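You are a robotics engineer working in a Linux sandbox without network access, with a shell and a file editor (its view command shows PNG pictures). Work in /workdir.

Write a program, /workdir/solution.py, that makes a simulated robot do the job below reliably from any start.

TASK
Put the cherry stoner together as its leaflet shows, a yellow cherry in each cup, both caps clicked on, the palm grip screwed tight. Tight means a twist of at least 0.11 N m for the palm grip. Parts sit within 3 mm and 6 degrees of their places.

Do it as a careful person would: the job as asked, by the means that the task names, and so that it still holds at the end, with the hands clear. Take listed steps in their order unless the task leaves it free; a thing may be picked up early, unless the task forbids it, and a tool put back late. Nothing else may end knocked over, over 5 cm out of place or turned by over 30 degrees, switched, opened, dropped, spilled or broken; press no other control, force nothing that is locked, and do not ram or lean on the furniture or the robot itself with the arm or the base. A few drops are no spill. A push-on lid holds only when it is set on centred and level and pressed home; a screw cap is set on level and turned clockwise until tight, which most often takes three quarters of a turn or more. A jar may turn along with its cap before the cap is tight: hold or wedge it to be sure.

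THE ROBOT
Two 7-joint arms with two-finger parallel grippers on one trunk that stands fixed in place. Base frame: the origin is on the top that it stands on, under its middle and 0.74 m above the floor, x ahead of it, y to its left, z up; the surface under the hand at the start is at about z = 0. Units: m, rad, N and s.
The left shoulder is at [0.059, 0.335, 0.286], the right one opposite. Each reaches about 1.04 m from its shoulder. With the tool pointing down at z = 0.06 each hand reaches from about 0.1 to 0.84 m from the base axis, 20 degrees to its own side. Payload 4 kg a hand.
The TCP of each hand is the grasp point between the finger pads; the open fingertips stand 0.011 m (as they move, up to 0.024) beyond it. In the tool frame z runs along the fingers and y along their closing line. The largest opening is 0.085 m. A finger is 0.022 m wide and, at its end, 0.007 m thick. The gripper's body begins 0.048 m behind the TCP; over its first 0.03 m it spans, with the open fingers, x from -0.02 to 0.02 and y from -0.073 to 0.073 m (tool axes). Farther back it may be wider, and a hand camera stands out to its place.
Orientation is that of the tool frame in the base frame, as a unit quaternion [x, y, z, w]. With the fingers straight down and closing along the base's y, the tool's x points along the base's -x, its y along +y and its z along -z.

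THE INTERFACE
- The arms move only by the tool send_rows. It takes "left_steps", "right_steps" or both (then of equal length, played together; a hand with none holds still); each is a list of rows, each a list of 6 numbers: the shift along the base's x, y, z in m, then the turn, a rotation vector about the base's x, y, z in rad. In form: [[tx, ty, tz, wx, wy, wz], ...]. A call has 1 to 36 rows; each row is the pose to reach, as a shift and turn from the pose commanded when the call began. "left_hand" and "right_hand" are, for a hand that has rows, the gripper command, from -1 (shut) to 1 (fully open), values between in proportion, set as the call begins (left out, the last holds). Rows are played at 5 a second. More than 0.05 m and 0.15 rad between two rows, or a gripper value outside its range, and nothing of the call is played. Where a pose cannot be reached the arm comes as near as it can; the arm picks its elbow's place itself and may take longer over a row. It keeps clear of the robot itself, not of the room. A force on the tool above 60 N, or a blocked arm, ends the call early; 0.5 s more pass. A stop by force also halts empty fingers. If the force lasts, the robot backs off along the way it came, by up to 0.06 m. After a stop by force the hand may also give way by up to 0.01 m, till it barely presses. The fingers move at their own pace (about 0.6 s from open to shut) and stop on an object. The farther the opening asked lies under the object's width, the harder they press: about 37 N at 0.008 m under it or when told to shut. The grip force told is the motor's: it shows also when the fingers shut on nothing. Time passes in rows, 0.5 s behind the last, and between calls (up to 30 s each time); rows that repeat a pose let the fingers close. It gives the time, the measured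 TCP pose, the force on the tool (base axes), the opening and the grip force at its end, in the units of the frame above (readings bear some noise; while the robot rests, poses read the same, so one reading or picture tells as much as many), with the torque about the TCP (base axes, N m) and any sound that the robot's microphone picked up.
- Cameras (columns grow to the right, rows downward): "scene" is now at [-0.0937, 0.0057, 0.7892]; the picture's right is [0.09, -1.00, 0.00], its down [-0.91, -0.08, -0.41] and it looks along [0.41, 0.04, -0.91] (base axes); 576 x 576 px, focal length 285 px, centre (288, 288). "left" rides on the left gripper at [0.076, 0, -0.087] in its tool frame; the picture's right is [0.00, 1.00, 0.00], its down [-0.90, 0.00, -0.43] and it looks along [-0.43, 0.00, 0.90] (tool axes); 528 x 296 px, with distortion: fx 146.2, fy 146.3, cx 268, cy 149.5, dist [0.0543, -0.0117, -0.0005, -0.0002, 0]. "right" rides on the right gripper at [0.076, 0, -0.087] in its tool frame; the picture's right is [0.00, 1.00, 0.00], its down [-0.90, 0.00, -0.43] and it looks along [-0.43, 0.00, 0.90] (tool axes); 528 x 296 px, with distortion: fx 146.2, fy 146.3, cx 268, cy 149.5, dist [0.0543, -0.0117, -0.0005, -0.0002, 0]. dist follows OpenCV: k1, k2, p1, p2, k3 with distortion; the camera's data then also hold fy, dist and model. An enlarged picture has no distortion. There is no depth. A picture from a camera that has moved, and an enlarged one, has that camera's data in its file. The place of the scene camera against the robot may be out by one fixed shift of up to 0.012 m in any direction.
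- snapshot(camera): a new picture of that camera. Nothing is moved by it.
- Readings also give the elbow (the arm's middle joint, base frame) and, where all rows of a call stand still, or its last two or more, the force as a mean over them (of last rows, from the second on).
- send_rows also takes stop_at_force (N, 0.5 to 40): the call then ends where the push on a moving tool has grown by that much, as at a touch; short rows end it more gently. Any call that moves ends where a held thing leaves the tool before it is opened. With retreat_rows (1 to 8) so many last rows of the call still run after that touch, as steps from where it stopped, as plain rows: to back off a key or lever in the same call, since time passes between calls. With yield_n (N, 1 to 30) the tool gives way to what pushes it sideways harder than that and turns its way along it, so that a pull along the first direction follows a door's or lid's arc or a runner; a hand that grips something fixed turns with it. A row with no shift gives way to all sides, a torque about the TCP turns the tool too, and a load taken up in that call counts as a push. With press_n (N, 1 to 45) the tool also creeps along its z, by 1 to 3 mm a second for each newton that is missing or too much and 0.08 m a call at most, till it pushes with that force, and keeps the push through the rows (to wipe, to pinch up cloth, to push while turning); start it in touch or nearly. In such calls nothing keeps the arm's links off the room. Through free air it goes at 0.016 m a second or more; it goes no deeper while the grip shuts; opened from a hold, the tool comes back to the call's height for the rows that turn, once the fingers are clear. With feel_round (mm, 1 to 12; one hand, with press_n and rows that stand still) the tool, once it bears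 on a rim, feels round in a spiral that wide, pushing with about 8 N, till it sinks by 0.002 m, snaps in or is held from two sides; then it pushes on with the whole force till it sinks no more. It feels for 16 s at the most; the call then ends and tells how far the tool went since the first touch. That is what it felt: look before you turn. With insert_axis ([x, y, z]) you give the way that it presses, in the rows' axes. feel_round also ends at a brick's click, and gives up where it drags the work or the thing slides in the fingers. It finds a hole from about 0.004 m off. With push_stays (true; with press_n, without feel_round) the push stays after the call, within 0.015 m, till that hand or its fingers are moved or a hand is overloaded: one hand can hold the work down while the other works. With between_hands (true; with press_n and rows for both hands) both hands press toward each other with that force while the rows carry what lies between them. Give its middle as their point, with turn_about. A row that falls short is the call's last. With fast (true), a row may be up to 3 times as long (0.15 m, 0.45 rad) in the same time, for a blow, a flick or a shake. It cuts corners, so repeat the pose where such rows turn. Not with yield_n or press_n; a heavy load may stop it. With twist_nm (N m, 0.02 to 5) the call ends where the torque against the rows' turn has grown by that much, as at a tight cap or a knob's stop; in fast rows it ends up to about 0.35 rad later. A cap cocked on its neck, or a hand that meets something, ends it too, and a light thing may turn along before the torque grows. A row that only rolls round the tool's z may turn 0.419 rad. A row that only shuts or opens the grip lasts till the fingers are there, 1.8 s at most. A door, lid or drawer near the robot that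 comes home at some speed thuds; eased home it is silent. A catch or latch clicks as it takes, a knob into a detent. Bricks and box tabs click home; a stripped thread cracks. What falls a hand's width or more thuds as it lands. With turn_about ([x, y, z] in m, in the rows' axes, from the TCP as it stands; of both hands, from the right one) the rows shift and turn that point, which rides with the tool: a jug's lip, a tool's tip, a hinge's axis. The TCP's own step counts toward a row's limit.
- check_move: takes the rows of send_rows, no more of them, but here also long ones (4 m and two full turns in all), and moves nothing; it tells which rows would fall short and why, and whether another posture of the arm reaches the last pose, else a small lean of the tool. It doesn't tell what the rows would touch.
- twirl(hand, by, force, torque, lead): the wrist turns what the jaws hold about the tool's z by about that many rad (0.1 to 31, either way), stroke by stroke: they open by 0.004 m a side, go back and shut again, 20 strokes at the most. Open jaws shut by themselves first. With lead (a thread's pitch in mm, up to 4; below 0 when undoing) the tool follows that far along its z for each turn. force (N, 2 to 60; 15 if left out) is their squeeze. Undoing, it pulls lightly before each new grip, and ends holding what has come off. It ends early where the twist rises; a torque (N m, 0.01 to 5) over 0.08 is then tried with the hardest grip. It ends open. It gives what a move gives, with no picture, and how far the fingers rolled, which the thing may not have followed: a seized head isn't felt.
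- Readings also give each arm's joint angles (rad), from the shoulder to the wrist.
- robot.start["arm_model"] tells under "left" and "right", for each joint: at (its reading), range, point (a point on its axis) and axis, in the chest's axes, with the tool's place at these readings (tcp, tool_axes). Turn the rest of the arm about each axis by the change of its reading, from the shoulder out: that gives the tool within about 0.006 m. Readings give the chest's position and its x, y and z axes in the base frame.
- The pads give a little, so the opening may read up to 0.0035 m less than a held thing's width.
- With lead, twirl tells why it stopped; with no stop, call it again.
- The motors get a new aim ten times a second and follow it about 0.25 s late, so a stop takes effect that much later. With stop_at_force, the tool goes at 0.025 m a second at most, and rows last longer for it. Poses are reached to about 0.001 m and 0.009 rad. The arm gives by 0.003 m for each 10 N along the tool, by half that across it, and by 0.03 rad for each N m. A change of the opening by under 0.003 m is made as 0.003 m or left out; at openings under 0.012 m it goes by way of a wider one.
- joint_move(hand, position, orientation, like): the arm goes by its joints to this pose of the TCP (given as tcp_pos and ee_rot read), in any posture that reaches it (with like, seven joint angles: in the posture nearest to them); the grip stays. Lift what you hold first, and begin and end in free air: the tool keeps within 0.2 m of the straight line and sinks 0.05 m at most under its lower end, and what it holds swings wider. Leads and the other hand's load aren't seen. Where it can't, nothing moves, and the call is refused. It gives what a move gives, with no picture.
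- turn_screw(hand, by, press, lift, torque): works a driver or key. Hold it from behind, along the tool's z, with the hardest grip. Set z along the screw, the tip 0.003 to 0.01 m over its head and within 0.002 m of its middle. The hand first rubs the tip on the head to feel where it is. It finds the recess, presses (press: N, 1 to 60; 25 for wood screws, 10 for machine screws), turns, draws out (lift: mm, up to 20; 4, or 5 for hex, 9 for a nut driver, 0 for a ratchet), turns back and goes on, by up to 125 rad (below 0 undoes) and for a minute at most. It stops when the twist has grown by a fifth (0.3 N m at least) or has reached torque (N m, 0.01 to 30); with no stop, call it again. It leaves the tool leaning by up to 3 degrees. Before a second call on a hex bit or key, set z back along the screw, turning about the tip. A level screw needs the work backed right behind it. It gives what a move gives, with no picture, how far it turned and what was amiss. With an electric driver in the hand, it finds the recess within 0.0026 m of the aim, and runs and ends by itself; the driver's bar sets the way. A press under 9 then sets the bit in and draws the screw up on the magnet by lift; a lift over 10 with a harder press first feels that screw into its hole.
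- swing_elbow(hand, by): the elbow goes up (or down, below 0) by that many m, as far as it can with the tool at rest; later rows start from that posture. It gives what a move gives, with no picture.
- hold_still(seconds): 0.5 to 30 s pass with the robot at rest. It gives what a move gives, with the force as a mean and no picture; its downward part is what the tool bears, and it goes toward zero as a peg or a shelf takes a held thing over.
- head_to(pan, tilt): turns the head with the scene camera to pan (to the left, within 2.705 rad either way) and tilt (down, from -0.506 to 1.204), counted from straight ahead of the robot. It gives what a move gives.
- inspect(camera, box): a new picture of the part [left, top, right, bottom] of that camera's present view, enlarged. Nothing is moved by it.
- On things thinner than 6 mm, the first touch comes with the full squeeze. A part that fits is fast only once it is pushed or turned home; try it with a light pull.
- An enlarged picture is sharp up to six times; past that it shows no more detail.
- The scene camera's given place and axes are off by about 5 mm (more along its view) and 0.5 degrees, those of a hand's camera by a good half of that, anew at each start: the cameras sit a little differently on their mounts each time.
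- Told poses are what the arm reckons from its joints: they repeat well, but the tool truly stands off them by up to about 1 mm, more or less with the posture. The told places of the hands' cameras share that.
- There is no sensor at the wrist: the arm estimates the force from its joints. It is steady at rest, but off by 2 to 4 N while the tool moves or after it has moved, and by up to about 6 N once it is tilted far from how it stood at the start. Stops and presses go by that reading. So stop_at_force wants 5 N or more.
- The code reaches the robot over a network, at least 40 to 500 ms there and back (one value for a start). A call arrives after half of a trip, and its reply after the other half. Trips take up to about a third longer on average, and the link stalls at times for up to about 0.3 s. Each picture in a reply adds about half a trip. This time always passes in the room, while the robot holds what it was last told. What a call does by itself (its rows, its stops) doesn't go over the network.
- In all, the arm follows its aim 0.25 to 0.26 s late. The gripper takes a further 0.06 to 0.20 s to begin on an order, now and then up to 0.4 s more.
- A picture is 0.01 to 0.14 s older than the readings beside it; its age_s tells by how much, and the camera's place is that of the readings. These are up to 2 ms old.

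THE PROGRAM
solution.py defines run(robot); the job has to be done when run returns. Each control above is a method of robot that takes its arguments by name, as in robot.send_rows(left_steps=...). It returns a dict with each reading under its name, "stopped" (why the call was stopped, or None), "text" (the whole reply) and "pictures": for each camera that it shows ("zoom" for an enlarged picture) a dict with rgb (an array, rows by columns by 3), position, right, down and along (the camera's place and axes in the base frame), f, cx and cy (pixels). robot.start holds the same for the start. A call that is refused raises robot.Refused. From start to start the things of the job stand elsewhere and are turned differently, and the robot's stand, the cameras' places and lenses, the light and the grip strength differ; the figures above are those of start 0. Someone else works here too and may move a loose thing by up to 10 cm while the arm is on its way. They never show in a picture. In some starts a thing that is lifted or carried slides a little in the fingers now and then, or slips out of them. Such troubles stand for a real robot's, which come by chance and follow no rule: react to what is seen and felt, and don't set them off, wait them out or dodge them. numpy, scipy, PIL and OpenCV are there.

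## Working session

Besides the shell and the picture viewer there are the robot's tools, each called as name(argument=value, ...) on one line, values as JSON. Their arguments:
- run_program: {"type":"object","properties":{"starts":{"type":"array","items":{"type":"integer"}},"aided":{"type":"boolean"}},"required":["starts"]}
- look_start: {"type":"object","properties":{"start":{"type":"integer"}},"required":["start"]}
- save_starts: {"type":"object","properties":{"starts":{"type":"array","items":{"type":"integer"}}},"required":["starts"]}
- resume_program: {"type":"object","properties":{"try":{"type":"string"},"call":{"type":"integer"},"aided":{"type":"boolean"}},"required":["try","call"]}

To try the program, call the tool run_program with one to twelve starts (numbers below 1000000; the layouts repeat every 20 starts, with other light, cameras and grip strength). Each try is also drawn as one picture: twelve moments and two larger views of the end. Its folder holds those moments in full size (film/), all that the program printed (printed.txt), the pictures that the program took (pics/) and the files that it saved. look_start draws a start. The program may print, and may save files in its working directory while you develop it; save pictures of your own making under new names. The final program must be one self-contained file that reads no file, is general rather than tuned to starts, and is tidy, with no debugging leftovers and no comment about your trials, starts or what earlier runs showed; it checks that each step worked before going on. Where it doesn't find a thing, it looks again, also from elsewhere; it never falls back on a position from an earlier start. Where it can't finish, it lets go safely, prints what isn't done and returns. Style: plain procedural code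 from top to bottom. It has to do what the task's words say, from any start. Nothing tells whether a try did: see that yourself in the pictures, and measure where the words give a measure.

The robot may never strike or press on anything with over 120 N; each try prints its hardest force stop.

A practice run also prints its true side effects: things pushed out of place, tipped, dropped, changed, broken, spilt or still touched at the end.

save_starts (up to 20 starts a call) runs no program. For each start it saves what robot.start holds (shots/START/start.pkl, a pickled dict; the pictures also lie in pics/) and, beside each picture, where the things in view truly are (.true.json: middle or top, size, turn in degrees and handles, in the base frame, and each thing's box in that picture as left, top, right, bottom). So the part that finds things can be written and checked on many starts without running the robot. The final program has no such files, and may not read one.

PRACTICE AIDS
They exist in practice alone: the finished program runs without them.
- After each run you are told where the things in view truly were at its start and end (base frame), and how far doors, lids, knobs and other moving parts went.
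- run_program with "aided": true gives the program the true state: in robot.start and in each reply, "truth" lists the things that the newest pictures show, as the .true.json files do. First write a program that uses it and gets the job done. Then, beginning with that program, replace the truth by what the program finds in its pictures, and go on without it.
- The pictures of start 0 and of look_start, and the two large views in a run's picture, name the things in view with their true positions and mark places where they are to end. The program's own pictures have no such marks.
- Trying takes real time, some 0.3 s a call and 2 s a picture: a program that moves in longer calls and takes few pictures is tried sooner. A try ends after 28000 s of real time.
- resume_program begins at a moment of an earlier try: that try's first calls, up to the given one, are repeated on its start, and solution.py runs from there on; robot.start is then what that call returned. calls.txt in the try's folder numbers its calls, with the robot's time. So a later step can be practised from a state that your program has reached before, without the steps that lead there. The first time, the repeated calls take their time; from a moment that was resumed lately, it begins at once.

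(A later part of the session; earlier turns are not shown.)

```bash
cd /workdir && cat src/50_planning.py src/60_looking.py
```

```text
# ---------------------------------------------------------------- planning

HOVER = 0.07
ROOMY = 0.02
ROBOT_SKIN = skin(TRUNK + [rod(66, (0, 700)) + [*shoulder_place(hand), 0] for hand in HANDS], 0.014)
WALL = np.array(list(itertools.product([-0.02], np.arange(-0.8, 0.8, 0.03), np.arange(0.02, 0.7, 0.03))))
NO_POINTS = np.zeros((0, 3))


def obstacles(but=None):
    """Points on the robot, the wall and everything that stands on the table, but for one thing."""
    points = [apply(thing.pose, SKINS[thing.kind]) for thing in S.things if thing is not but]
    points += [np.column_stack([S.clutter, np.full(len(S.clutter), height)]) for height in (0.02, 0.06, 0.1, 0.13)]
    return np.vstack(points + [ROBOT_SKIN, WALL + [S.wall, 0, 0]])


def gripper_skin(pose, gap):
    return apply(pose, skin(gripper_blocks(gap), 0.008))


def clearance(pieces, poses, points, floor=-1.0, enough=ROOMY):
    """The least gap between the points and pieces that move through the poses, up to what is enough.

    The search ends as soon as the gap falls below the floor.
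    """
    boxes = boxes_round(pieces)
    centre, half = boxes_round([np.vstack(pieces)])
    least = enough
    for pose in poses:
        local = (points - pose[:3, 3]) @ pose[:3, :3]
        for axis in (2, 0, 1):
            local = local[np.abs(local[:, axis] - centre[0, axis]) < half[0, axis] + least]
        if len(local):
            least = min(least, least_gap(boxes, local))
        if least < floor:
            break
    return least


def within(points, places, reach):
    """The points that lie over the patch of table round these places."""
    low, high = np.min(places, axis=0)[:2] - reach, np.max(places, axis=0)[:2] + reach
    return points[((points[:, :2] > low) & (points[:, :2] < high)).all(1)]


def lowest(pieces, pose):
    return apply(pose, np.vstack(pieces))[:, 2].min()


def backed_off(pose, by):
    return pose @ shift(z=-by)


def raised(pose, by):
    return shift(z=by) @ pose


def lifted(pick):
    """Where the tool goes with a thing that it has picked up: first straight up, then back along itself."""
    return raised(backed_off(pick, HOVER - 0.025), 0.025)


def awkwardness(hand, poses):
    """Strain on the joints, with a price on working close by the shoulder or far across."""
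    poses = np.asarray(poses)
    wrists = poses[..., :2, 3] - WRIST_TO_TCP * poses[..., :2, 2]
    return (strain(hand, poses) + ramp(np.linalg.norm(wrists - shoulder_place(hand), axis=-1), 0.33, 0.15)
            + 0.6 * ramp(SIDE[hand] * wrists[..., 1], 0.1, -0.5))


def route(hand, start, goal, gap, points, load=None):
    """The stops of the lowest roomy way that goes straight up, across and straight down; None without one.

    The load is the kind of thing in the hand and its pose in the tool frame.
    """
    points = points[points[:, 2] > 0.07 - ROOMY]
    bodies = [(gripper_blocks(gap), np.eye(4))] + ([(SOLIDS[load[0]], load[1])] if load else [])
    best, best_gap = None, 0.0005
    for detour, height in itertools.product((0, 1, 2), np.arange(0.1, 0.37, 0.015)):
        stops = [raised(pose, max(0, height - pose[2, 3])) for pose in (start, goal)]
        if detour:
            via = stops[detour - 1].copy()
            via[:3, 3] = (stops[0][:3, 3] + stops[1][:3, 3]) / 2 + [0.04, 0, 0]
            stops.insert(1, via)
        poses = trace(hand, stops)
        poses = [pose for pair in zip(stops[:1] + poses, poses) for pose in glide(hand, *pair, fine=3)] + stops[:1]
        if (min(lowest(pieces, pose @ hold) for pieces, hold in bodies for pose in poses) < 0.07
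                or any(np.isinf(strain(hand, stop)) for stop in stops if stop[2, 3] < height + 0.001)):
            continue
        least = min(clearance(pieces, [pose @ hold for pose in poses], points, best_gap) for pieces, hold in bodies)
        if least > best_gap:
            best, best_gap = stops, least + 0.001
        if best_gap > ROOMY:
            break
    return best


def ways_to_hold(seen):
    """Grasps of a resting thing, cheapest first, each with the tool's pose in the frame that it rests in."""
    width, height, beyond = np.array(seen.pinch[:3]) / 1000
    leans = (0, 12, -12, 24, -24, 35, -35, 45, -45) + (() if seen.upright or seen.kind in LONG else (55, 65))
    openings = ((0, 0.018, 0), (0.4, 0.009, 0), (1.2, 0.009, 0.0028), (1.2, 0.009, -0.0028))
    ways = []
    for along, lean, flip in itertools.product(seen.pinch[3], leans, (0,) if seen.upright else (0, np.pi)):
        pose = tool_pose([along / 1000, 0, height], flip, np.radians(lean)) @ shift(z=beyond - tip_depth(width))
        pose = raised(pose, max(0, 0.002 - lowest(gripper_blocks(width), pose)))
        hold = inverse(pose) @ seen.rest
        if seen.kind == "cherry":
            hold = shift(*apply(hold, [0, 0, height])) @ turn(y=np.pi) @ shift(z=-height)
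        cost = abs(lean) / 40 + abs(abs(along) - abs(seen.pinch[3][0])) / (30 if seen.turns else 6)
        ways += [SimpleNamespace(cost=cost + price, pose=pose @ shift(y=aside), hold=hold, width=width,
                                 gap=width + spare, lean=lean, style=(along, lean, flip))
                 for price, spare, aside in openings]
    return sorted(ways, key=lambda way: way.cost)


def spins(seen):
    """The turns about the vertical that leave a resting thing as it is."""
    return np.array([turn(z=yaw) for yaw in np.linspace(0, 2 * np.pi, (24, 2, 1)[seen.turns], endpoint=False)])


def cheapest_pose(hand, poses, prices, gap, points, limit):
    """Of tool poses for taking or leaving a thing, the best one and its cost, if that is below the limit.

    What lies under the fingertips only has to be missed; for all else, a narrow gap has its price.
    """
    costs = prices + awkwardness(hand, np.array([poses, backed_off(poses, HOVER)])).max(0)
    costs += 2 * ramp(poses[:, 2, 2], -0.7, -0.4)
    pieces, best = gripper_blocks(gap), None
    costs[(poses[:, 2, 2] > -0.4) | ((poses[:, 2, :3] @ np.vstack(pieces).T).min(1) + poses[:, 2, 3] < 0.001)] = np.inf
    for pose in S.shunned[hand]:
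        costs += 1.5 * (np.abs(poses - pose) < [0.4, 0.4, 0.4, 0.02]).all((1, 2))
    for index in np.argsort(costs):
        if costs[index] >= limit:
            break
        pose = poses[index]
        near = within(points, [pose[:3, 3], apply(pose, [0, 0, -0.4])], 0.13)
        under = near[:, 2] < lowest(pieces, pose) - 0.001
        least = clearance(pieces, [backed_off(pose, by) for by in (0, 0.02, 0.045, HOVER)], near[~under], 0.0, 0.009)
        cost = costs[index] + ((0.009 - least) / 0.0045)**2
        if least > 0 and cost < limit:
            best, limit = pose, cost
    return best, limit


def best_plan(things, targets, prices=0.0, hands=HANDS, straight=False, beside=NO_POINTS):
    """The cheapest way to take one of these things and leave it at one of the target poses, or None.

    A straight grasp does not lean; the points beside are in the way only while the thing is taken.
    """
    best, limit = None, 8.0
    for thing, hand in sorted(itertools.product(things, hands),
                              key=lambda pair: awkwardness(pair[1], tool_pose(middle(pair[0]), SIDE[pair[1]] * 2.0))):
        points = obstacles(but=thing)
        around = np.vstack([points, beside])
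        resting = thing.pose @ inverse(thing.seen.rest) @ spins(thing.seen)
        placings = {}
        for way in ways_to_hold(thing.seen):
            cost = way.cost + 0.1 * (hand != S.busy_hand)
            if cost >= limit or straight and way.lean:
                continue
            pick, cost = cheapest_pose(hand, resting @ way.pose, cost, way.gap, around, limit)
            if pick is None or clearance(SOLIDS[thing.kind], [lifted(pick) @ way.hold], ROBOT_SKIN) < 0.003:
                continue
            if way.style not in placings:
                places = np.array(targets) @ inverse(way.hold)
                placings[way.style] = cheapest_pose(hand, places, prices + 0.15 * (1 - places[:, 0, 0]),
                                                    way.width + 0.009, points, limit)
            place, price = placings[way.style]
            if place is not None and cost + price < limit:
                limit = cost + price - 0.05
                best = SimpleNamespace(thing=thing, hand=hand, way=way, cost=cost + price, place=place,
                                       grasp=inverse(thing.pose) @ pick, offer=None)
        if limit < 0.7:
            break
    return best


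def plan_handover(bar, targets):
    """A plan for one hand to take over a lying bar upright, with the other hand's plan to offer it."""
    plans = []
    for giver in HANDS:
        slant = turn(z=np.pi * (giver == "right")) @ turn(x=np.pi / 4) @ shift(z=-0.036)
        meetings = np.array([shift(*place) @ slant
                             for place in itertools.product((0.3, 0.34, 0.38), (-0.04, 0, 0.04), (0.24, 0.28, 0.32))])
        prices = np.min([awkwardness(OTHER[giver], backed_off(meetings @ tool_pose([0, 0, 0.05], yaw), HOVER))
                         for yaw in (0, np.pi)], axis=0)
        offer = best_plan([bar], meetings, prices, [giver], straight=True)
        if offer:
            offered = resting_as(UPRIGHT["bar"], offer.place @ offer.way.hold)
            plan = best_plan([offered], targets, 0.0, [OTHER[giver]], True, gripper_skin(offer.place, offer.way.gap))
            if plan:
                plan.thing, plan.offer, plan.cost = bar, offer, plan.cost + offer.cost
                plans.append(plan)
    return min(plans, key=lambda plan: plan.cost, default=None)


def plan_mounting(parts, step):
    """The best plan to bring one of these parts to a step's seat, or None."""
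    targets = S.base.pose @ step.seat @ spins(UPRIGHT[step.kind])
    if step.kind == "bar" and not parts[0].seen.upright:
        return plan_handover(parts[0], targets)
    return best_plan(parts, targets, straight=step.kind == "palm grip")


def free_spots(thing, seen):
    """Level frames with room around them in which a thing can rest as in the sight, each with a price, best first."""
    if seen is UPRIGHT["bar"]:
        return [(0.0, raised(holder.pose, 0.01)) for holder in S.things
                if "bar holder" in holder.kind and distance(holder.pose, thing.pose) > 0.02]
    area = grid([0.12, S.base.pose[1, 3] - 0.38], np.array([0.62, S.base.pose[1, 3] + 0.38]), 0.004)
    cells = ((np.vstack([obstacles(but=thing), S.blocked])[:, :2] - area.low) / area.step).round().astype(int)
    free = np.ones(area.shape, bool)
    free[tuple(cells[((cells >= 0) & (cells < area.shape)).all(1)].T)] = False
    room = ndimage.distance_transform_edt(np.pad(free, 1))[1:-1, 1:-1] * area.step
    outline = apply(seen.rest, SKINS[thing.kind])[::7]
    cells = np.repeat(np.argwhere(room[::4, ::4] > 0.02) * 4, 12 * seen.turns if thing.kind in LONG else 1, axis=0)
    spots = []
    for index, cell in enumerate(cells):
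        place, spin = area.low + area.step * cell, turn(z=index * 7 * np.pi / 12)
        spare = ndimage.map_coordinates(room, (apply(spin, outline)[:, :2] / area.step + cell).T, order=0).min()
        if spare > 0.012:
            nearest = min(np.linalg.norm(place - shoulder_place(hand)) for hand in HANDS)
            price = (2 * ramp(spare, 0.045, 0.012) + np.linalg.norm(place - thing.pose[:2, 3])
                     + 20 * max(0, 0.3 - nearest) + 5 * max(0, 0.22 - place[0]))
            spots.append((price, shift(*place) @ spin))
    return sorted(spots, key=lambda spot: spot[0])[:400]


def with_spins(seen, spots, rest):
    """The poses and prices of a thing that rests on these spots, in all the turns that make no difference to it."""
    poses = np.vstack([frame @ spins(seen) @ rest for _, frame in spots])
    return poses, np.repeat([price for price, _ in spots], len(spins(seen)))


def overturned(part):
    """Whether a part has to be stood up on the table before it can be mounted."""
    return part.kind in FASTENED and not part.seen.upright


def righted(seen):
    """The sight that comes next on the way to standing upright."""
    return UPRIGHT[seen.kind] if seen.rest[2, 2] > -0.5 else LYING[seen.kind]


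def release_pose(first, second):
    """The pose in which a part is let go to change from one sight to another; onto its side it topples a little."""
    if first.rest[2, 2] > -0.5 or second is first:
        return second.rest
    height = second.pinch[1] / 1000
    return shift(z=height + 0.001) @ turn(y=0.13) @ shift(z=-height) @ second.rest


def leads_on(seen, frame, step):
    """A plan to mount or to right the part for a step, were it resting on a spot as in the sight; or None."""
    part = resting_as(seen, frame @ seen.rest)
    if overturned(part):
        return best_plan([part], frame @ spins(UPRIGHT[part.kind]) @ release_pose(seen, righted(seen)))
    return plan_mounting([part], step)


def plan_moving(thing, seen, step):
    """The best plan to leave a thing on a free spot, resting as in the sight; None without one."""
    spots = free_spots(thing, seen)
    if thing.kind == step.kind:
        onward = ((price, frame, leads_on(seen, frame, step)) for price, frame in spots[::5])
        spots = list(itertools.islice(((price + plan.cost / 2, frame) for price, frame, plan in onward if plan), 30))
    return spots and best_plan([thing], *with_spins(seen, spots[:60], release_pose(thing.seen, seen)))


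def crowding(kind, pose, points):
    """How many of the points lie close around a thing."""
    centre, half = boxes_round([np.vstack(SOLIDS[kind])])
    return (np.abs(apply(inverse(pose), points) - centre) < half + 0.03).all(1).sum()


def plan_push(part):
    """The best plan to shove a part into more room with the shut fingers, or None."""
    points, outline = obstacles(but=part), apply(part.pose, SKINS[part.kind])
    floor = outline[:, 2].min()
    points = points[points[:, 2] > floor + 0.002]
    plans = []
    for quarter, length, hand in itertools.product(range(4), (0.04, 0.07, 0.1), HANDS):
        frame = flat_pose(*middle(part)[:2], floor, yaw_of(resting_frame(part)) + quarter * np.pi / 2)
        slides = np.array([shift(*by * frame[:3, 0]) for by in np.linspace(0.005, length, 20)])
        x, y, _ = apply(slides[-1], middle(part))
        relief = crowding(part.kind, part.pose, points) - crowding(part.kind, slides[-1] @ part.pose, points)
        if (relief <= 0 or x < 0.1 or abs(y - S.base.pose[1, 3]) > 0.36
                or clearance(SOLIDS[part.kind], slides @ part.pose, points) < -0.002):
            continue
        behind = [apply(inverse(frame), outline)[:, 0].min() - 0.018, 0, 0.003 + tip_depth(0)]
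        poses = np.array([frame @ tool_pose(behind, yaw) for yaw in np.arange(4) * np.pi / 2])
        first, cost = cheapest_pose(hand, poses, np.array([0, 1, 0, 1]), 0.0, np.vstack([points, outline]), 8.0)
        if first is not None and clearance(gripper_blocks(0), slides @ first, points) > 0.002:
            plans.append(SimpleNamespace(hand=hand, first=first, last=slides[-1] @ first, cost=cost - np.log(relief)))
    return min(plans, key=lambda plan: plan.cost, default=None)


# ---------------------------------------------------------------- looking the table over

# Places of view for the left hand, mirrored for the right: x, y from the base, z, yaw and lean in degrees.
VIEWPOINTS = [(0.46, 0.36, 0.31, 0, 15), (0.42, 0.25, 0.24, 90, 0), (0.41, 0.17, 0.24, 180, 0),
              (0.42, 0.2, 0.31, 235, -12)]
MORE_VIEWPOINTS = [(0.33, 0.14, 0.24, 200, -10), (0.38, 0.36, 0.26, 170, -15), (0.44, 0.2, 0.3, 40, 10),
                   (0.42, 0.15, 0.3, -30, 10)]

# The floors on which a missing part is sought at last, for it may lie on top of something.
PERCHED = (0.02, 0.03, 0.04, 0.054)

# How far a thing may be off, along and about its axes.
ON_THE_TABLE = (0.003, 0.003, 0.0012, 0, 0, 0.03)
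IN_THE_AIR = (0.003, 0.003, 0.0015, 0, 0.005, 0.03)


def home(hand):
    return tool_pose([0.445, SIDE[hand] * 0.6, 0.33], SIDE[hand] * 2.0)


def move_both(goals):
    play({hand: trace(hand, [S.aim[hand], goals(hand)]) + [goals(hand)] for hand in HANDS}, gap=0.085)


def clear_the_view():
    if S.busy_hand:
        with suppress(Setback):
            go_home(S.busy_hand)
    move_both(lambda hand: raised(S.aim[hand], max(0, 0.32 - S.aim[hand][2, 3])))
    move_both(home)
    for hand in HANDS:
        if distance(tool(hand), home(hand)) > 0.01 or np.abs(joints(hand) - postures(hand, home(hand)))[3:].max() > 0.6:
            jump(hand, home(hand))
    S.busy_hand = None


def scene_view():
    tile = block((-190, 190), (-190, 190), (0,))
    return [picture for x, y in itertools.product((0.17, 0.52), (-0.48, -0.16, 0.16, 0.48))
            for picture in photograph("scene", tile + [x, y, 0])]


def hand_views(viewpoints, centre):
    views = []
    for x, y, z, yaw, lean in viewpoints:
        move_both(lambda hand: tool_pose([x, centre + SIDE[hand] * y, z], SIDE[hand] * np.radians(yaw), np.radians(lean)))
        views += [[enlarge(hand, [u, v, u + 212, v + 119]) for u in (64, 260) for v in (0, 100)] for hand in HANDS]
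    return views


def find_base(pictures, area, mounted):
    """The base, where it was or else wherever it is now; a setback without it."""
    if S.base:
        with suppress(Setback):
            confirm(S.base, without(pictures, mounted))
            return
    bases = search("base", 1, pictures, area, [])
    if not bases:
        raise Setback("the base cannot be found")
    S.base = bases[0]
    yaw = S.base_yaw + (yaw_of(S.base.pose) - S.base_yaw + np.pi / 2) % np.pi - np.pi / 2
    S.base.pose, S.base_yaw = flat_pose(*S.base.pose[:2, 3], 0, yaw), yaw


def take_stock(pictures, area, mounted):
    """Finds everything on the table, and checks the mounted parts that no long part covers."""
    S.clutter, S.wall = np.zeros((0, 2)), find_wall(pictures, area)
    find_base(pictures, area, mounted)
    for thing in mounted:
        thing.pose = S.base.pose @ thing.step.seat
    S.things = [S.base]
    for thing in mounted:
        above = [other for other in mounted if other.pose[2, 3] > thing.pose[2, 3]]
        covered = above and any(other.kind in LONG for other in above + [thing])
        if thing.kind in FASTENED or covered or in_place(thing, without(pictures, above)):
            S.things.append(thing)
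    for kind in ("tray", "plate", "leaflet", "bar", "cherry holder", "spring holder", "bar holder",
                 "palm grip", "cap", "cherry", "spring"):
        if kind == "cherry holder":
            S.clutter = find_clutter(pictures, area, S.things)
        bars = [bar for bar in loose("bar") if bar.seen.upright]
        if kind == "bar holder" and bars:
            S.things.append(SimpleNamespace(kind="hidden bar holder", step=None,
                                            pose=flat_pose(*bars[0].pose[:2, 3], 0, yaw_of(bars[0].pose))))
        elif "holder" in kind:
            S.things += search(kind, 1, without(pictures, S.things), area, S.things)
        elif shortfall(kind):
            S.things += search(kind, shortfall(kind), pictures, area, S.things)
    for step in open_steps():
        thing = resting_as(UPRIGHT[step.kind], S.base.pose @ step.seat)
        if shortfall(step.kind) and step.kind == S.last_kind and in_place(thing, pictures):
            count_as_mounted(thing, step)


def count_as_mounted(thing, step):
    thing.seen, thing.pose, thing.step = UPRIGHT[thing.kind], S.base.pose @ step.seat, step
    thing.fast = thing.fast or thing.kind not in FASTENED
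    if not any(other is thing for other in S.things):
        S.things.append(thing)


def open_steps():
    return [step for step in STEPS if not any(thing.step is step for thing in S.things)]


def shortfall(kind):
    return PARTS.get(kind, 1) - sum(thing.kind == kind for thing in S.things)


def loose(*kinds):
    return [thing for thing in S.things if thing.kind in (kinds or PARTS) and not thing.step]


def survey():
    """Looks the whole table over with all cameras, and from more places while a part is missing."""
    mounted = [thing for thing in S.things if thing.step]
    clear_the_view()
    views = [scene_view()]
    S.clutter = np.zeros((0, 2))
    bases = search("base", 1, views[0], grid([0.1, -0.45], np.array([0.65, 0.45]), 0.002), [])
    centre = np.clip(bases[0].pose[1, 3], -0.2, 0.2) if bases else 0.0
    area = grid([-0.04, centre - 0.6], np.array([0.76, centre + 0.56]), 0.002)
    for viewpoints in (VIEWPOINTS, MORE_VIEWPOINTS):
        views += hand_views(viewpoints, centre)
        clear_the_view()
        if not S.calibrated:
            for hand in HANDS:
                align_readings(hand, views)
            calibrate(views, grid([0.03, centre - 0.55], np.array([0.66, centre + 0.55]), 0.001))
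            S.calibrated = True
        take_stock(sum(views, []), area, mounted)
        if not any(shortfall(kind) for kind in PARTS):
            return
    for kind in filter(shortfall, PARTS):
        S.things += search(kind, shortfall(kind), sum(views, []), area, S.things, PERCHED)
        if kind == S.last_kind and not loose(kind):
            area_at_hand = grid([0.03, centre - 0.43], np.array([S.wall - 0.03, centre + 0.43]), 0.002)
            S.things += search(kind, 1, sum(views, []), area_at_hand, S.things, leeway=0.2)


def close_ups(kind, pose, cameras):
    """Pictures of the place where a thing should be; two from a hand's camera if the thing is long."""
    corners = np.vstack(SOLIDS[kind])
    (x0, y0, z0), (x1, y1, z1) = 1000 * corners.min(0) - 12, 1000 * corners.max(0) + 12
    pictures = []
    for camera in cameras:
        for span in ((x0, 10), (-10, x1)) if x1 > 90 and camera != "scene" else ((x0, x1),):
            pictures += photograph(camera, apply(pose, block(span, (y0, y1), (z0, z1))))
    return pictures


def confirm(thing, pictures, spread=ON_THE_TABLE):
    """Refines where a thing is; a setback if it is not there any more."""
    freedom = spread * np.r_[[1] * 5, thing.seen.turns > 0]
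    pose, match = fit(thing.seen, thing.pose, pictures, resting_frame(thing), freedom)
    if match < 0.3 or distance(pose, thing.pose) > 0.007:
        raise Setback(f"the {thing.kind} is not where it was")
    thing.pose = raised(pose, thing.pose[2, 3] - pose[2, 3]) if spread is ON_THE_TABLE else pose


def sight_base(camera):
    """The base's pose as a camera sees it, if it does; a setback if it shows that the base is not in its place."""
    base, spread = copy.copy(S.base), (0.0015, 0.0015, 0, 0, 0, 0.03)
    covering = [thing for thing in S.things if thing.step] + [load.thing for load in S.load.values() if load]
    pictures = without(close_ups("base", base.pose, [camera]), covering)
    if sum(len(edges(picture, base.seen, base.pose, base.pose, spread, 0.002)) for picture in pictures) > 40:
        confirm(base, pictures, spread)
    return base.pose


def in_place(thing, pictures):
    """Whether the pictures show a part in the seat where it is thought to be."""
    pose, match = fit(thing.seen, thing.pose, pictures, thing.pose, [0.0015] * 3 + [0] * 3)
    return match > 0.3 and distance(pose, thing.pose) < 0.0045
```

```bash
cd /workdir && cat src/70_handling.py src/80_job.py
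```

```text
# ---------------------------------------------------------------- handling

TOUCH = 8.0
TIGHT = 0.3

# Where a part is tried when it does not go in: mm along it and across it, and degrees of turn.
NUDGES = [(0, 0, 0), (0, 1.7, 0), (0, -1.7, 0), (0, 0, 0), (1.7, 0, 0), (-1.7, 0, 0), (0, 0, 0.7), (0, 0, -0.7),
          (2, 2, 0), (-2, -2, 0), (2, -2, 0), (-2, 2, 0)]


def creep(hand, *stops, force=TOUCH):
    """Moves slowly and stops at a touch; tells whether the hand arrived."""
    return move(hand, *stops, stop_at_force=force)


def feel(hand, goal):
    """Moves very slowly and stops at a light touch."""
    count = int(distance(S.aim[hand], goal) / 0.0015) + 1
    play({hand: glide(hand, S.aim[hand], goal, fine=count)}, stop_at_force=6.0)


def travel(hand, goal, gap):
    """Brings a hand over the table to a pose; the other hand makes way first, unless it holds something."""
    other, load = OTHER[hand], S.load[hand]
    if S.busy_hand == other and not S.load[other]:
        go_home(other)
    S.busy_hand = hand
    points = obstacles(but=load and load.thing)
    if S.load[other]:
        points = np.vstack([points, gripper_skin(tool(other), opening(other))])
    stops = route(hand, S.aim[hand], goal, gap, points, load and (load.thing.kind, load.hold))
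    if stops is None:
        raise Setback("there is no clear way for the hand")
    poses = trace(hand, [S.aim[hand], stops[0]]) + stops[:1] * 2 + trace(hand, stops) + stops[-1:]
    arrived = play({hand: poses}, gap=None if load else gap)
    if not arrived and not S.reading["stopped"]:
        arrived = jump(hand, stops[-1])
    if arrived and distance(goal, stops[-1]) > 0.001:
        arrived = creep(hand, goal)
    if load:
        check_grip(hand)
    if not arrived:
        raise Setback("the hand did not get through")


def go_home(hand):
    travel(hand, home(hand), 0.085)
    S.busy_hand = None


def examine(part):
    """Looks at a stubby part from close by and from all sides, to be sure of how it rests."""
    centre = middle(part)
    hand = min(HANDS, key=lambda hand: awkwardness(hand, tool_pose(centre, SIDE[hand] * 2.0)))
    pictures = []
    for yaw in (-0.8, 0.7, 2.2, 3.7):
        with suppress(Setback):
            travel(hand, tool_pose(centre + 0.19 * UP, SIDE[hand] * yaw) @ shift(x=0.07), 0.085)
            pictures += close_ups(part.kind, part.pose, [hand])
    if len(pictures) > 1:
        others = [thing for thing in S.things if thing is not part]
        for found in search(part.kind, 1, pictures, grid(centre - 0.04, centre[:2] + 0.04, 0.002), others):
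            part.seen, part.pose = found.seen, found.pose


def squeezed_gap(kind, width):
    """The opening asked for when gripping; a cherry is only squeezed a little."""
    return width - 0.005 if kind == "cherry" else 0.0


def has_something(hand):
    load = S.load[hand]
    return load is not None and opening(hand) > squeezed_gap(load.thing.kind, load.width) + 0.0008


def gripped(hand):
    return has_something(hand) and abs(opening(hand) - S.load[hand].width + 0.0015) < 0.004


def check_grip(hand):
    if not gripped(hand):
        raise Setback(f"the {S.load[hand].thing.kind} has slipped")


def cramped(thing):
    return thing.seen is CRAMPED.get(thing.kind)


def reach_for(plan, spread=ON_THE_TABLE):
    """Brings the open fingers round a thing, making sure on the way that it is still there."""
    hand, thing = plan.hand, plan.thing
    S.last_try = hand, thing.pose @ plan.grasp
    travel(hand, backed_off(thing.pose @ plan.grasp, HOVER), plan.way.gap)
    confirm(thing, close_ups(thing.kind, thing.pose, [hand]), spread)
    pick = thing.pose @ plan.grasp
    if not creep(hand, backed_off(pick, HOVER - 0.01), pick):
        raise Setback(f"the fingers met something on their way to the {thing.kind}")
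    if not cramped(thing):
        confirm(copy.copy(thing), close_ups(thing.kind, thing.pose, [hand]), spread)


def grip(plan):
    """Shuts the fingers, which centre the thing between them; they open again if they have missed it."""
    hand, thing, way = plan.hand, plan.thing, plan.way
    miss = (inverse(tool(hand)) @ thing.pose @ plan.grasp)[:3, 3] * [1, 0, 1]
    set_gap(hand, squeezed_gap(thing.kind, way.width))
    width = max(opening(hand), 0.8 * way.width) if cramped(thing) else way.width
    S.load[hand] = SimpleNamespace(thing=thing, hold=shift(*miss) @ way.hold, width=width)
    if not gripped(hand):
        let_go(hand)
        raise Setback(f"the fingers have missed the {thing.kind}")
    if thing.kind not in LONG:
        with suppress(Setback):
            S.load[hand].hold = measure_hold(hand, [hand], (0.002, 0.001, 0.0005, 0, 0, 0))


def take(plan):
    reach_for(plan)
    grip(plan)
    pick = S.aim[plan.hand]
    arrived = creep(plan.hand, raised(pick, 0.025), lifted(pick), force=15)
    check_grip(plan.hand)
    if not arrived:
        raise Setback(f"the {plan.thing.kind} did not come up")


def take_over(plan):
    """One hand offers a lying part in the air, and the other one takes it upright."""
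    giver, thing = plan.offer.hand, plan.thing
    take(plan.offer)
    travel(giver, plan.offer.place, plan.offer.way.width)
    look_at_load(giver)
    offered = copy.copy(plan)
    offered.thing = resting_as(UPRIGHT[thing.kind], thing.pose)
    reach_for(offered, IN_THE_AIR)
    grip(offered)
    S.load[plan.hand].thing, thing.seen = thing, offered.thing.seen
    let_go(giver)
    go_home(giver)


def measure_hold(hand, cameras, spread):
    """The held thing's pose in the tool frame, as the cameras show it; the spread's z is along the plumb line."""
    load, frame = S.load[hand], tool(hand)
    kind, expected = load.thing.kind, frame @ load.hold
    seen = UPRIGHT[kind] if expected[2, 2] > 0.9 else load.thing.seen
    plumb = frame @ shift(z=0.015) @ turn(y=np.arctan2(-frame[2, 0], -frame[2, 2]))
    pictures = close_ups(kind, expected, cameras)
    pose, match = max((fit(seen, expected, pictures, plumb, spread, wide + (0.002, 0.002))
                       for wide in ((0.002,), (0.008, 0.006, 0.004, 0.003))), key=lambda result: result[1])
    if match < 0.25:
        raise Setback(f"the {kind} cannot be made out in the fingers")
    return inverse(frame) @ pose


def look_at_load(hand, touched=False):
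    """Tells whether the held thing has slid in the fingers, or a long one swung after a touch, and notes how."""
    check_grip(hand)
    load = S.load[hand]
    kind, hold = load.thing.kind, load.hold
    if kind != "cherry":
        sideways, swing = 0.002 * (not load.thing.seen.upright), 0.05 * (touched and kind in LONG)
        hold = measure_hold(hand, [hand, "scene"], (sideways, 0.0005, 0.004, 0, swing, 0))
        hold[1, 3] = load.hold[1, 3]
    slid = displacement(kind, hold, load.hold) > 0.0035
    if slid:
        load.hold = hold
    load.thing.pose = tool(hand) @ load.hold
    return slid


def let_go(hand):
    load = S.load[hand]
    set_gap(hand, max(opening(hand), load.width + 0.009))
    S.load[hand] = None
    if not creep(hand, backed_off(S.aim[hand], HOVER)):
        raise Setback(f"the fingers did not come free of the {load.thing.kind}")


def set_down(hand, place, seen):
    """Leaves the held thing on the table, with the tool at this pose, to rest as in the sight."""
    load = S.load[hand]
    S.last_try = hand, place
    travel(hand, raised(place, HOVER), load.width)
    if creep(hand, raised(place, 0.009)):
        feel(hand, place)
    elif tool(hand)[2, 3] > place[2, 3] + 0.02:
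        check_grip(hand)
        S.blocked = np.vstack([S.blocked, apply(place @ load.hold, SKINS[load.thing.kind])])
        creep(hand, raised(place, HOVER))
        raise Setback(f"there is no room for the {load.thing.kind}")
    frame = place @ load.hold @ inverse(seen.rest)
    load.thing.seen = seen
    load.thing.pose = flat_pose(*frame[:2, 3], 0.01 * (seen is UPRIGHT["bar"]), yaw_of(frame)) @ seen.rest
    let_go(hand)


def push(plan):
    hand = plan.hand
    S.last_try = hand, plan.first
    travel(hand, raised(plan.first, HOVER), 0.0)
    if creep(hand, plan.first):
        creep(hand, plan.last, force=12)
        creep(hand, shift(*0.006 * unit(plan.first[:3, 3] - plan.last[:3, 3])) @ S.aim[hand])
    creep(hand, raised(S.aim[hand], HOVER))


def height_over(hand, seat):
    return (tool(hand) @ S.load[hand].hold)[2, 3] - seat[2, 3]


def holding_over(hand, seat, height):
    """The tool's pose that holds its load so high above a seat."""
    return raised(seat, height) @ inverse(S.load[hand].hold)


def goes_in(hand, step, seat):
    """Feels for the way into a seat and follows it; what slides down the posts has to be well on them, and level."""
    on_posts = step.entry > 0.02
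    feel(hand, holding_over(hand, seat, max(step.entry - 0.01, step.rest)))
    if height_over(hand, seat) > step.entry - (0.008 if on_posts else 0.0025):
        return False
    if on_posts and step.kind in LONG and look_at_load(hand, touched=True):
        return False
    if height_over(hand, seat) > step.rest + 0.001:
        creep(hand, holding_over(hand, seat, step.rest), force=step.force)
    return height_over(hand, seat) < max(step.rest, 0) + 0.008


def back_out(hand, seat, height):
    """Lifts the held part off a seat and levels it on the way; it is let go if it is stuck."""
    for _ in range(4):
        look_at_load(hand, touched=True)
        if creep(hand, holding_over(hand, seat, height), force=12):
            return
    let_go(hand)
    raise Setback("a part is stuck")


def insert(hand, step, spin, base):
    """Brings the held part down into its seat, spun about the vertical as given."""
    seat = base @ step.seat @ spin
    hover = max(step.entry + 0.025, 0.16 - seat[2, 3] if step.kind == "tray" else 0.05)
    clear = step.entry + 0.009
    S.last_try = hand, holding_over(hand, seat, 0)
    travel(hand, holding_over(hand, seat, hover), S.load[hand].width)
    look_at_load(hand)
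    if step.kind in LONG:
        sight_base("scene")
    else:
        base = sight_base(hand)
    for tries, (x, y, yaw) in enumerate(NUDGES):
        seat = base @ step.seat @ spin @ flat_pose(x / 1000, y / 1000, 0, np.radians(yaw))
        if not creep(hand, holding_over(hand, seat, clear + 0.004), holding_over(hand, seat, clear)):
            raise Setback(f"the {step.kind} met something above its seat")
        if look_at_load(hand, touched=tries > 0):
            creep(hand, holding_over(hand, seat, clear))
        if goes_in(hand, step, seat):
            return
        back_out(hand, seat, clear + 0.004)
    raise Setback(f"the {step.kind} does not go into its seat")


def screw_down(hand):
    """Turns the palm grip until the twist rises, and once more to be sure; tells whether it is tight."""
    for _ in range(6):
        reply = command("twirl", hand=hand, by=16, torque=TIGHT, lead=1.0)
        forget_aim(hand)
        S.rolled += reply["fingers rolled"]
        if reply["stopped"] and reply["fingers rolled"] < 0.3:
            return S.rolled > 15
    return False


def mount(plan, step):
    """Takes a part and puts it in its seat; the hand sights the base first if the part would hide it."""
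    hand, thing = plan.hand, plan.thing
    spin = turn(z=yaw_of(inverse(S.base.pose) @ plan.place @ plan.way.hold))
    base, S.rolled = S.base.pose, 0.0
    if step.kind in LONG:
        S.last_try = hand, plan.place
        travel(hand, raised(plan.place, 0.16 - step.seat[2, 3]), plan.way.gap)
        base = sight_base(hand)
    if plan.offer:
        take_over(plan)
    else:
        take(plan)
    S.sounds = ""
    insert(hand, step, spin, base)
    tight = step.kind == "palm grip" and screw_down(hand)
    thing.seen, thing.pose = UPRIGHT[thing.kind], S.base.pose @ step.seat
    let_go(hand)
    thing.fast = tight or step.kind == "cap" and "snap" in S.sounds
    if not thing.fast and not in_place(thing, close_ups(thing.kind, thing.pose, [hand, "scene"])):
        raise Setback(f"the {thing.kind} is not in its seat")
    count_as_mounted(thing, step)


def fasten(thing):
    """Screws the palm grip further, or pushes on a cap with the shut fingertips until it snaps or stands firm."""
    plan = best_plan([thing], thing.pose @ spins(thing.seen), straight=True)
    if not plan:
        raise Setback(f"the {thing.kind} cannot be reached")
    hand = plan.hand
    if thing.kind == "palm grip":
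        reach_for(plan)
        grip(plan)
        thing.fast = screw_down(hand)
        let_go(hand)
    else:
        pose = thing.pose @ plan.grasp
        pose[:3, 3] = apply(thing.pose, [0, 0, 0.02 + tip_depth(0)])
        S.last_try = hand, pose
        travel(hand, raised(pose, 0.05), 0.0)
        sight_base(hand)
        S.sounds = ""
        firm = not creep(hand, raised(pose, -0.012), force=25) and -0.004 < tool(hand)[2, 3] - pose[2, 3] < 0.002
        creep(hand, raised(pose, 0.05))
        thing.fast = firm or "snap" in S.sounds
    if not thing.fast:
        raise Setback(f"the {thing.kind} is not fast")


# ---------------------------------------------------------------- the job

def in_the_way(kind, pose, part):
    """The loose things that a long part would meet on its way up from a pose."""
    if kind not in LONG:
        return []
    path = [raised(pose, height) for height in (0.004, 0.012, 0.02, 0.03, 0.045)]
    return [thing for thing in loose() if thing is not part
            and clearance(SOLIDS[kind], path, apply(thing.pose, SKINS[thing.kind])) < 0.0005]


def move_to_free_spot(options, step):
    """Moves a thing as the first feasible pair of thing and sight says; tells whether there was one."""
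    for thing, seen in options:
        plan = thing.moves < 3 and plan_moving(thing, seen, step)
        if plan:
            thing.moves += 1
            take(plan)
            set_down(plan.hand, plan.place, seen)
            confirm(thing, close_ups(thing.kind, thing.pose, [plan.hand, "scene"]))
            return True
    return False


def work_on(step):
    """Mounts a part, or else moves one thing that hinders that, or stands the part up."""
    parts, S.last_kind = loose(step.kind), step.kind
    if not parts:
        raise Setback(f"no {step.kind} can be found")
    seat = S.base.pose @ step.seat
    hindrances = in_the_way(step.kind, parts[0].pose, parts[0]) + in_the_way(step.kind, seat, parts[0])
    if move_to_free_spot([(thing, thing.seen) for thing in hindrances], step):
        return
    ready = [part for part in parts if not overturned(part)]
    plan = ready and plan_mounting(ready, step)
    if plan:
        mount(plan, step)
        return
    options = [(part, righted(part.seen)) for part in parts if overturned(part)]
    if move_to_free_spot(options + [(part, part.seen) for part in parts], step):
        return
    outline = np.vstack([apply(part.pose, SKINS[part.kind]) for part in parts])
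    neighbours = [thing for thing in loose() if thing.kind != step.kind
                  and clearance(SOLIDS[thing.kind], [thing.pose], outline, enough=0.03) < 0.03]
    if move_to_free_spot([(thing, thing.seen) for thing in neighbours], step):
        return
    lying = [part for part in parts if part.kind in CRAMPED and part.seen is LYING[part.kind]]
    for part in lying:
        part.seen = CRAMPED[part.kind]
    if not move_to_free_spot([(part, LYING[part.kind]) for part in lying], step):
        plan = next(filter(None, map(plan_push, parts)), None)
        if plan:
            push(plan)
    raise Setback(f"the {step.kind} could not be reached where it lay")


def not_fast():
    return [thing for thing in S.things if thing.step and not thing.fast]


def put_away(hand):
    """Sets the held thing down on a free spot or, failing that, on whatever is under it."""
    load = S.load[hand]
    seen = load.thing.seen
    for _ in range(3):
        spots = free_spots(load.thing, seen)[:60]
        if not spots or not has_something(hand):
            break
        poses, prices = with_spins(seen, spots, seen.rest)
        place, _ = cheapest_pose(hand, poses @ inverse(load.hold), prices, load.width + 0.009,
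                                 obstacles(but=load.thing), 8.0)
        with suppress(Setback):
            if place is not None:
                set_down(hand, place, seen)
    if has_something(hand):
        creep(hand, raised(S.aim[hand], -lowest(SOLIDS[load.thing.kind], S.aim[hand] @ load.hold)))


def free_hands():
    """After a setback: sets down what a hand still holds, and backs both hands off."""
    for hand in HANDS:
        if has_something(hand):
            put_away(hand)
        if S.load[hand]:
            with suppress(Setback):
                let_go(hand)
        elif tool(hand)[2, 3] < 0.2:
            creep(hand, backed_off(S.aim[hand], 0.05))


def begin(robot):
    S.robot, S.reading, S.lens = robot, robot.start, robot.start["pictures"]
    S.mount = {camera: np.eye(4) for camera in S.lens}
    S.wood = {camera: np.array([4.9, 0.27, 0.55]) for camera in S.lens}
    S.reading_offset = dict.fromkeys(HANDS, np.zeros((2, 3)))
    S.aim, S.aim_count, S.load = {}, {}, dict.fromkeys(HANDS)
    S.shunned = {hand: [] for hand in HANDS}
    S.things, S.base_yaw, S.calibrated, S.sounds = [], np.pi / 2, False, ""
    S.blocked, S.clutter, S.wall = NO_POINTS, np.zeros((0, 2)), 1.0
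    S.base = S.busy_hand = S.last_try = S.last_kind = None
    for hand in HANDS:
        forget_aim(hand)


def run(robot):
    begin(robot)
    for _ in range(20):
        try:
            S.last_try = None
            survey()
            if S.last_kind in FASTENED:
                for part in loose(S.last_kind):
                    examine(part)
            while not_fast() or open_steps():
                if not_fast():
                    fasten(not_fast()[0])
                else:
                    work_on(open_steps()[0])
            break
        except Setback as setback:
            print(f"Setback: {setback}.")
            if S.last_try:
                S.shunned[S.last_try[0]].append(S.last_try[1])
            with suppress(Setback):
                free_hands()
    with suppress(Setback):
        clear_the_view()
    undone = [thing.kind for thing in not_fast()] + [step.kind for step in open_steps()]
    if undone:
        print("Not done:", ", ".join(undone))
```

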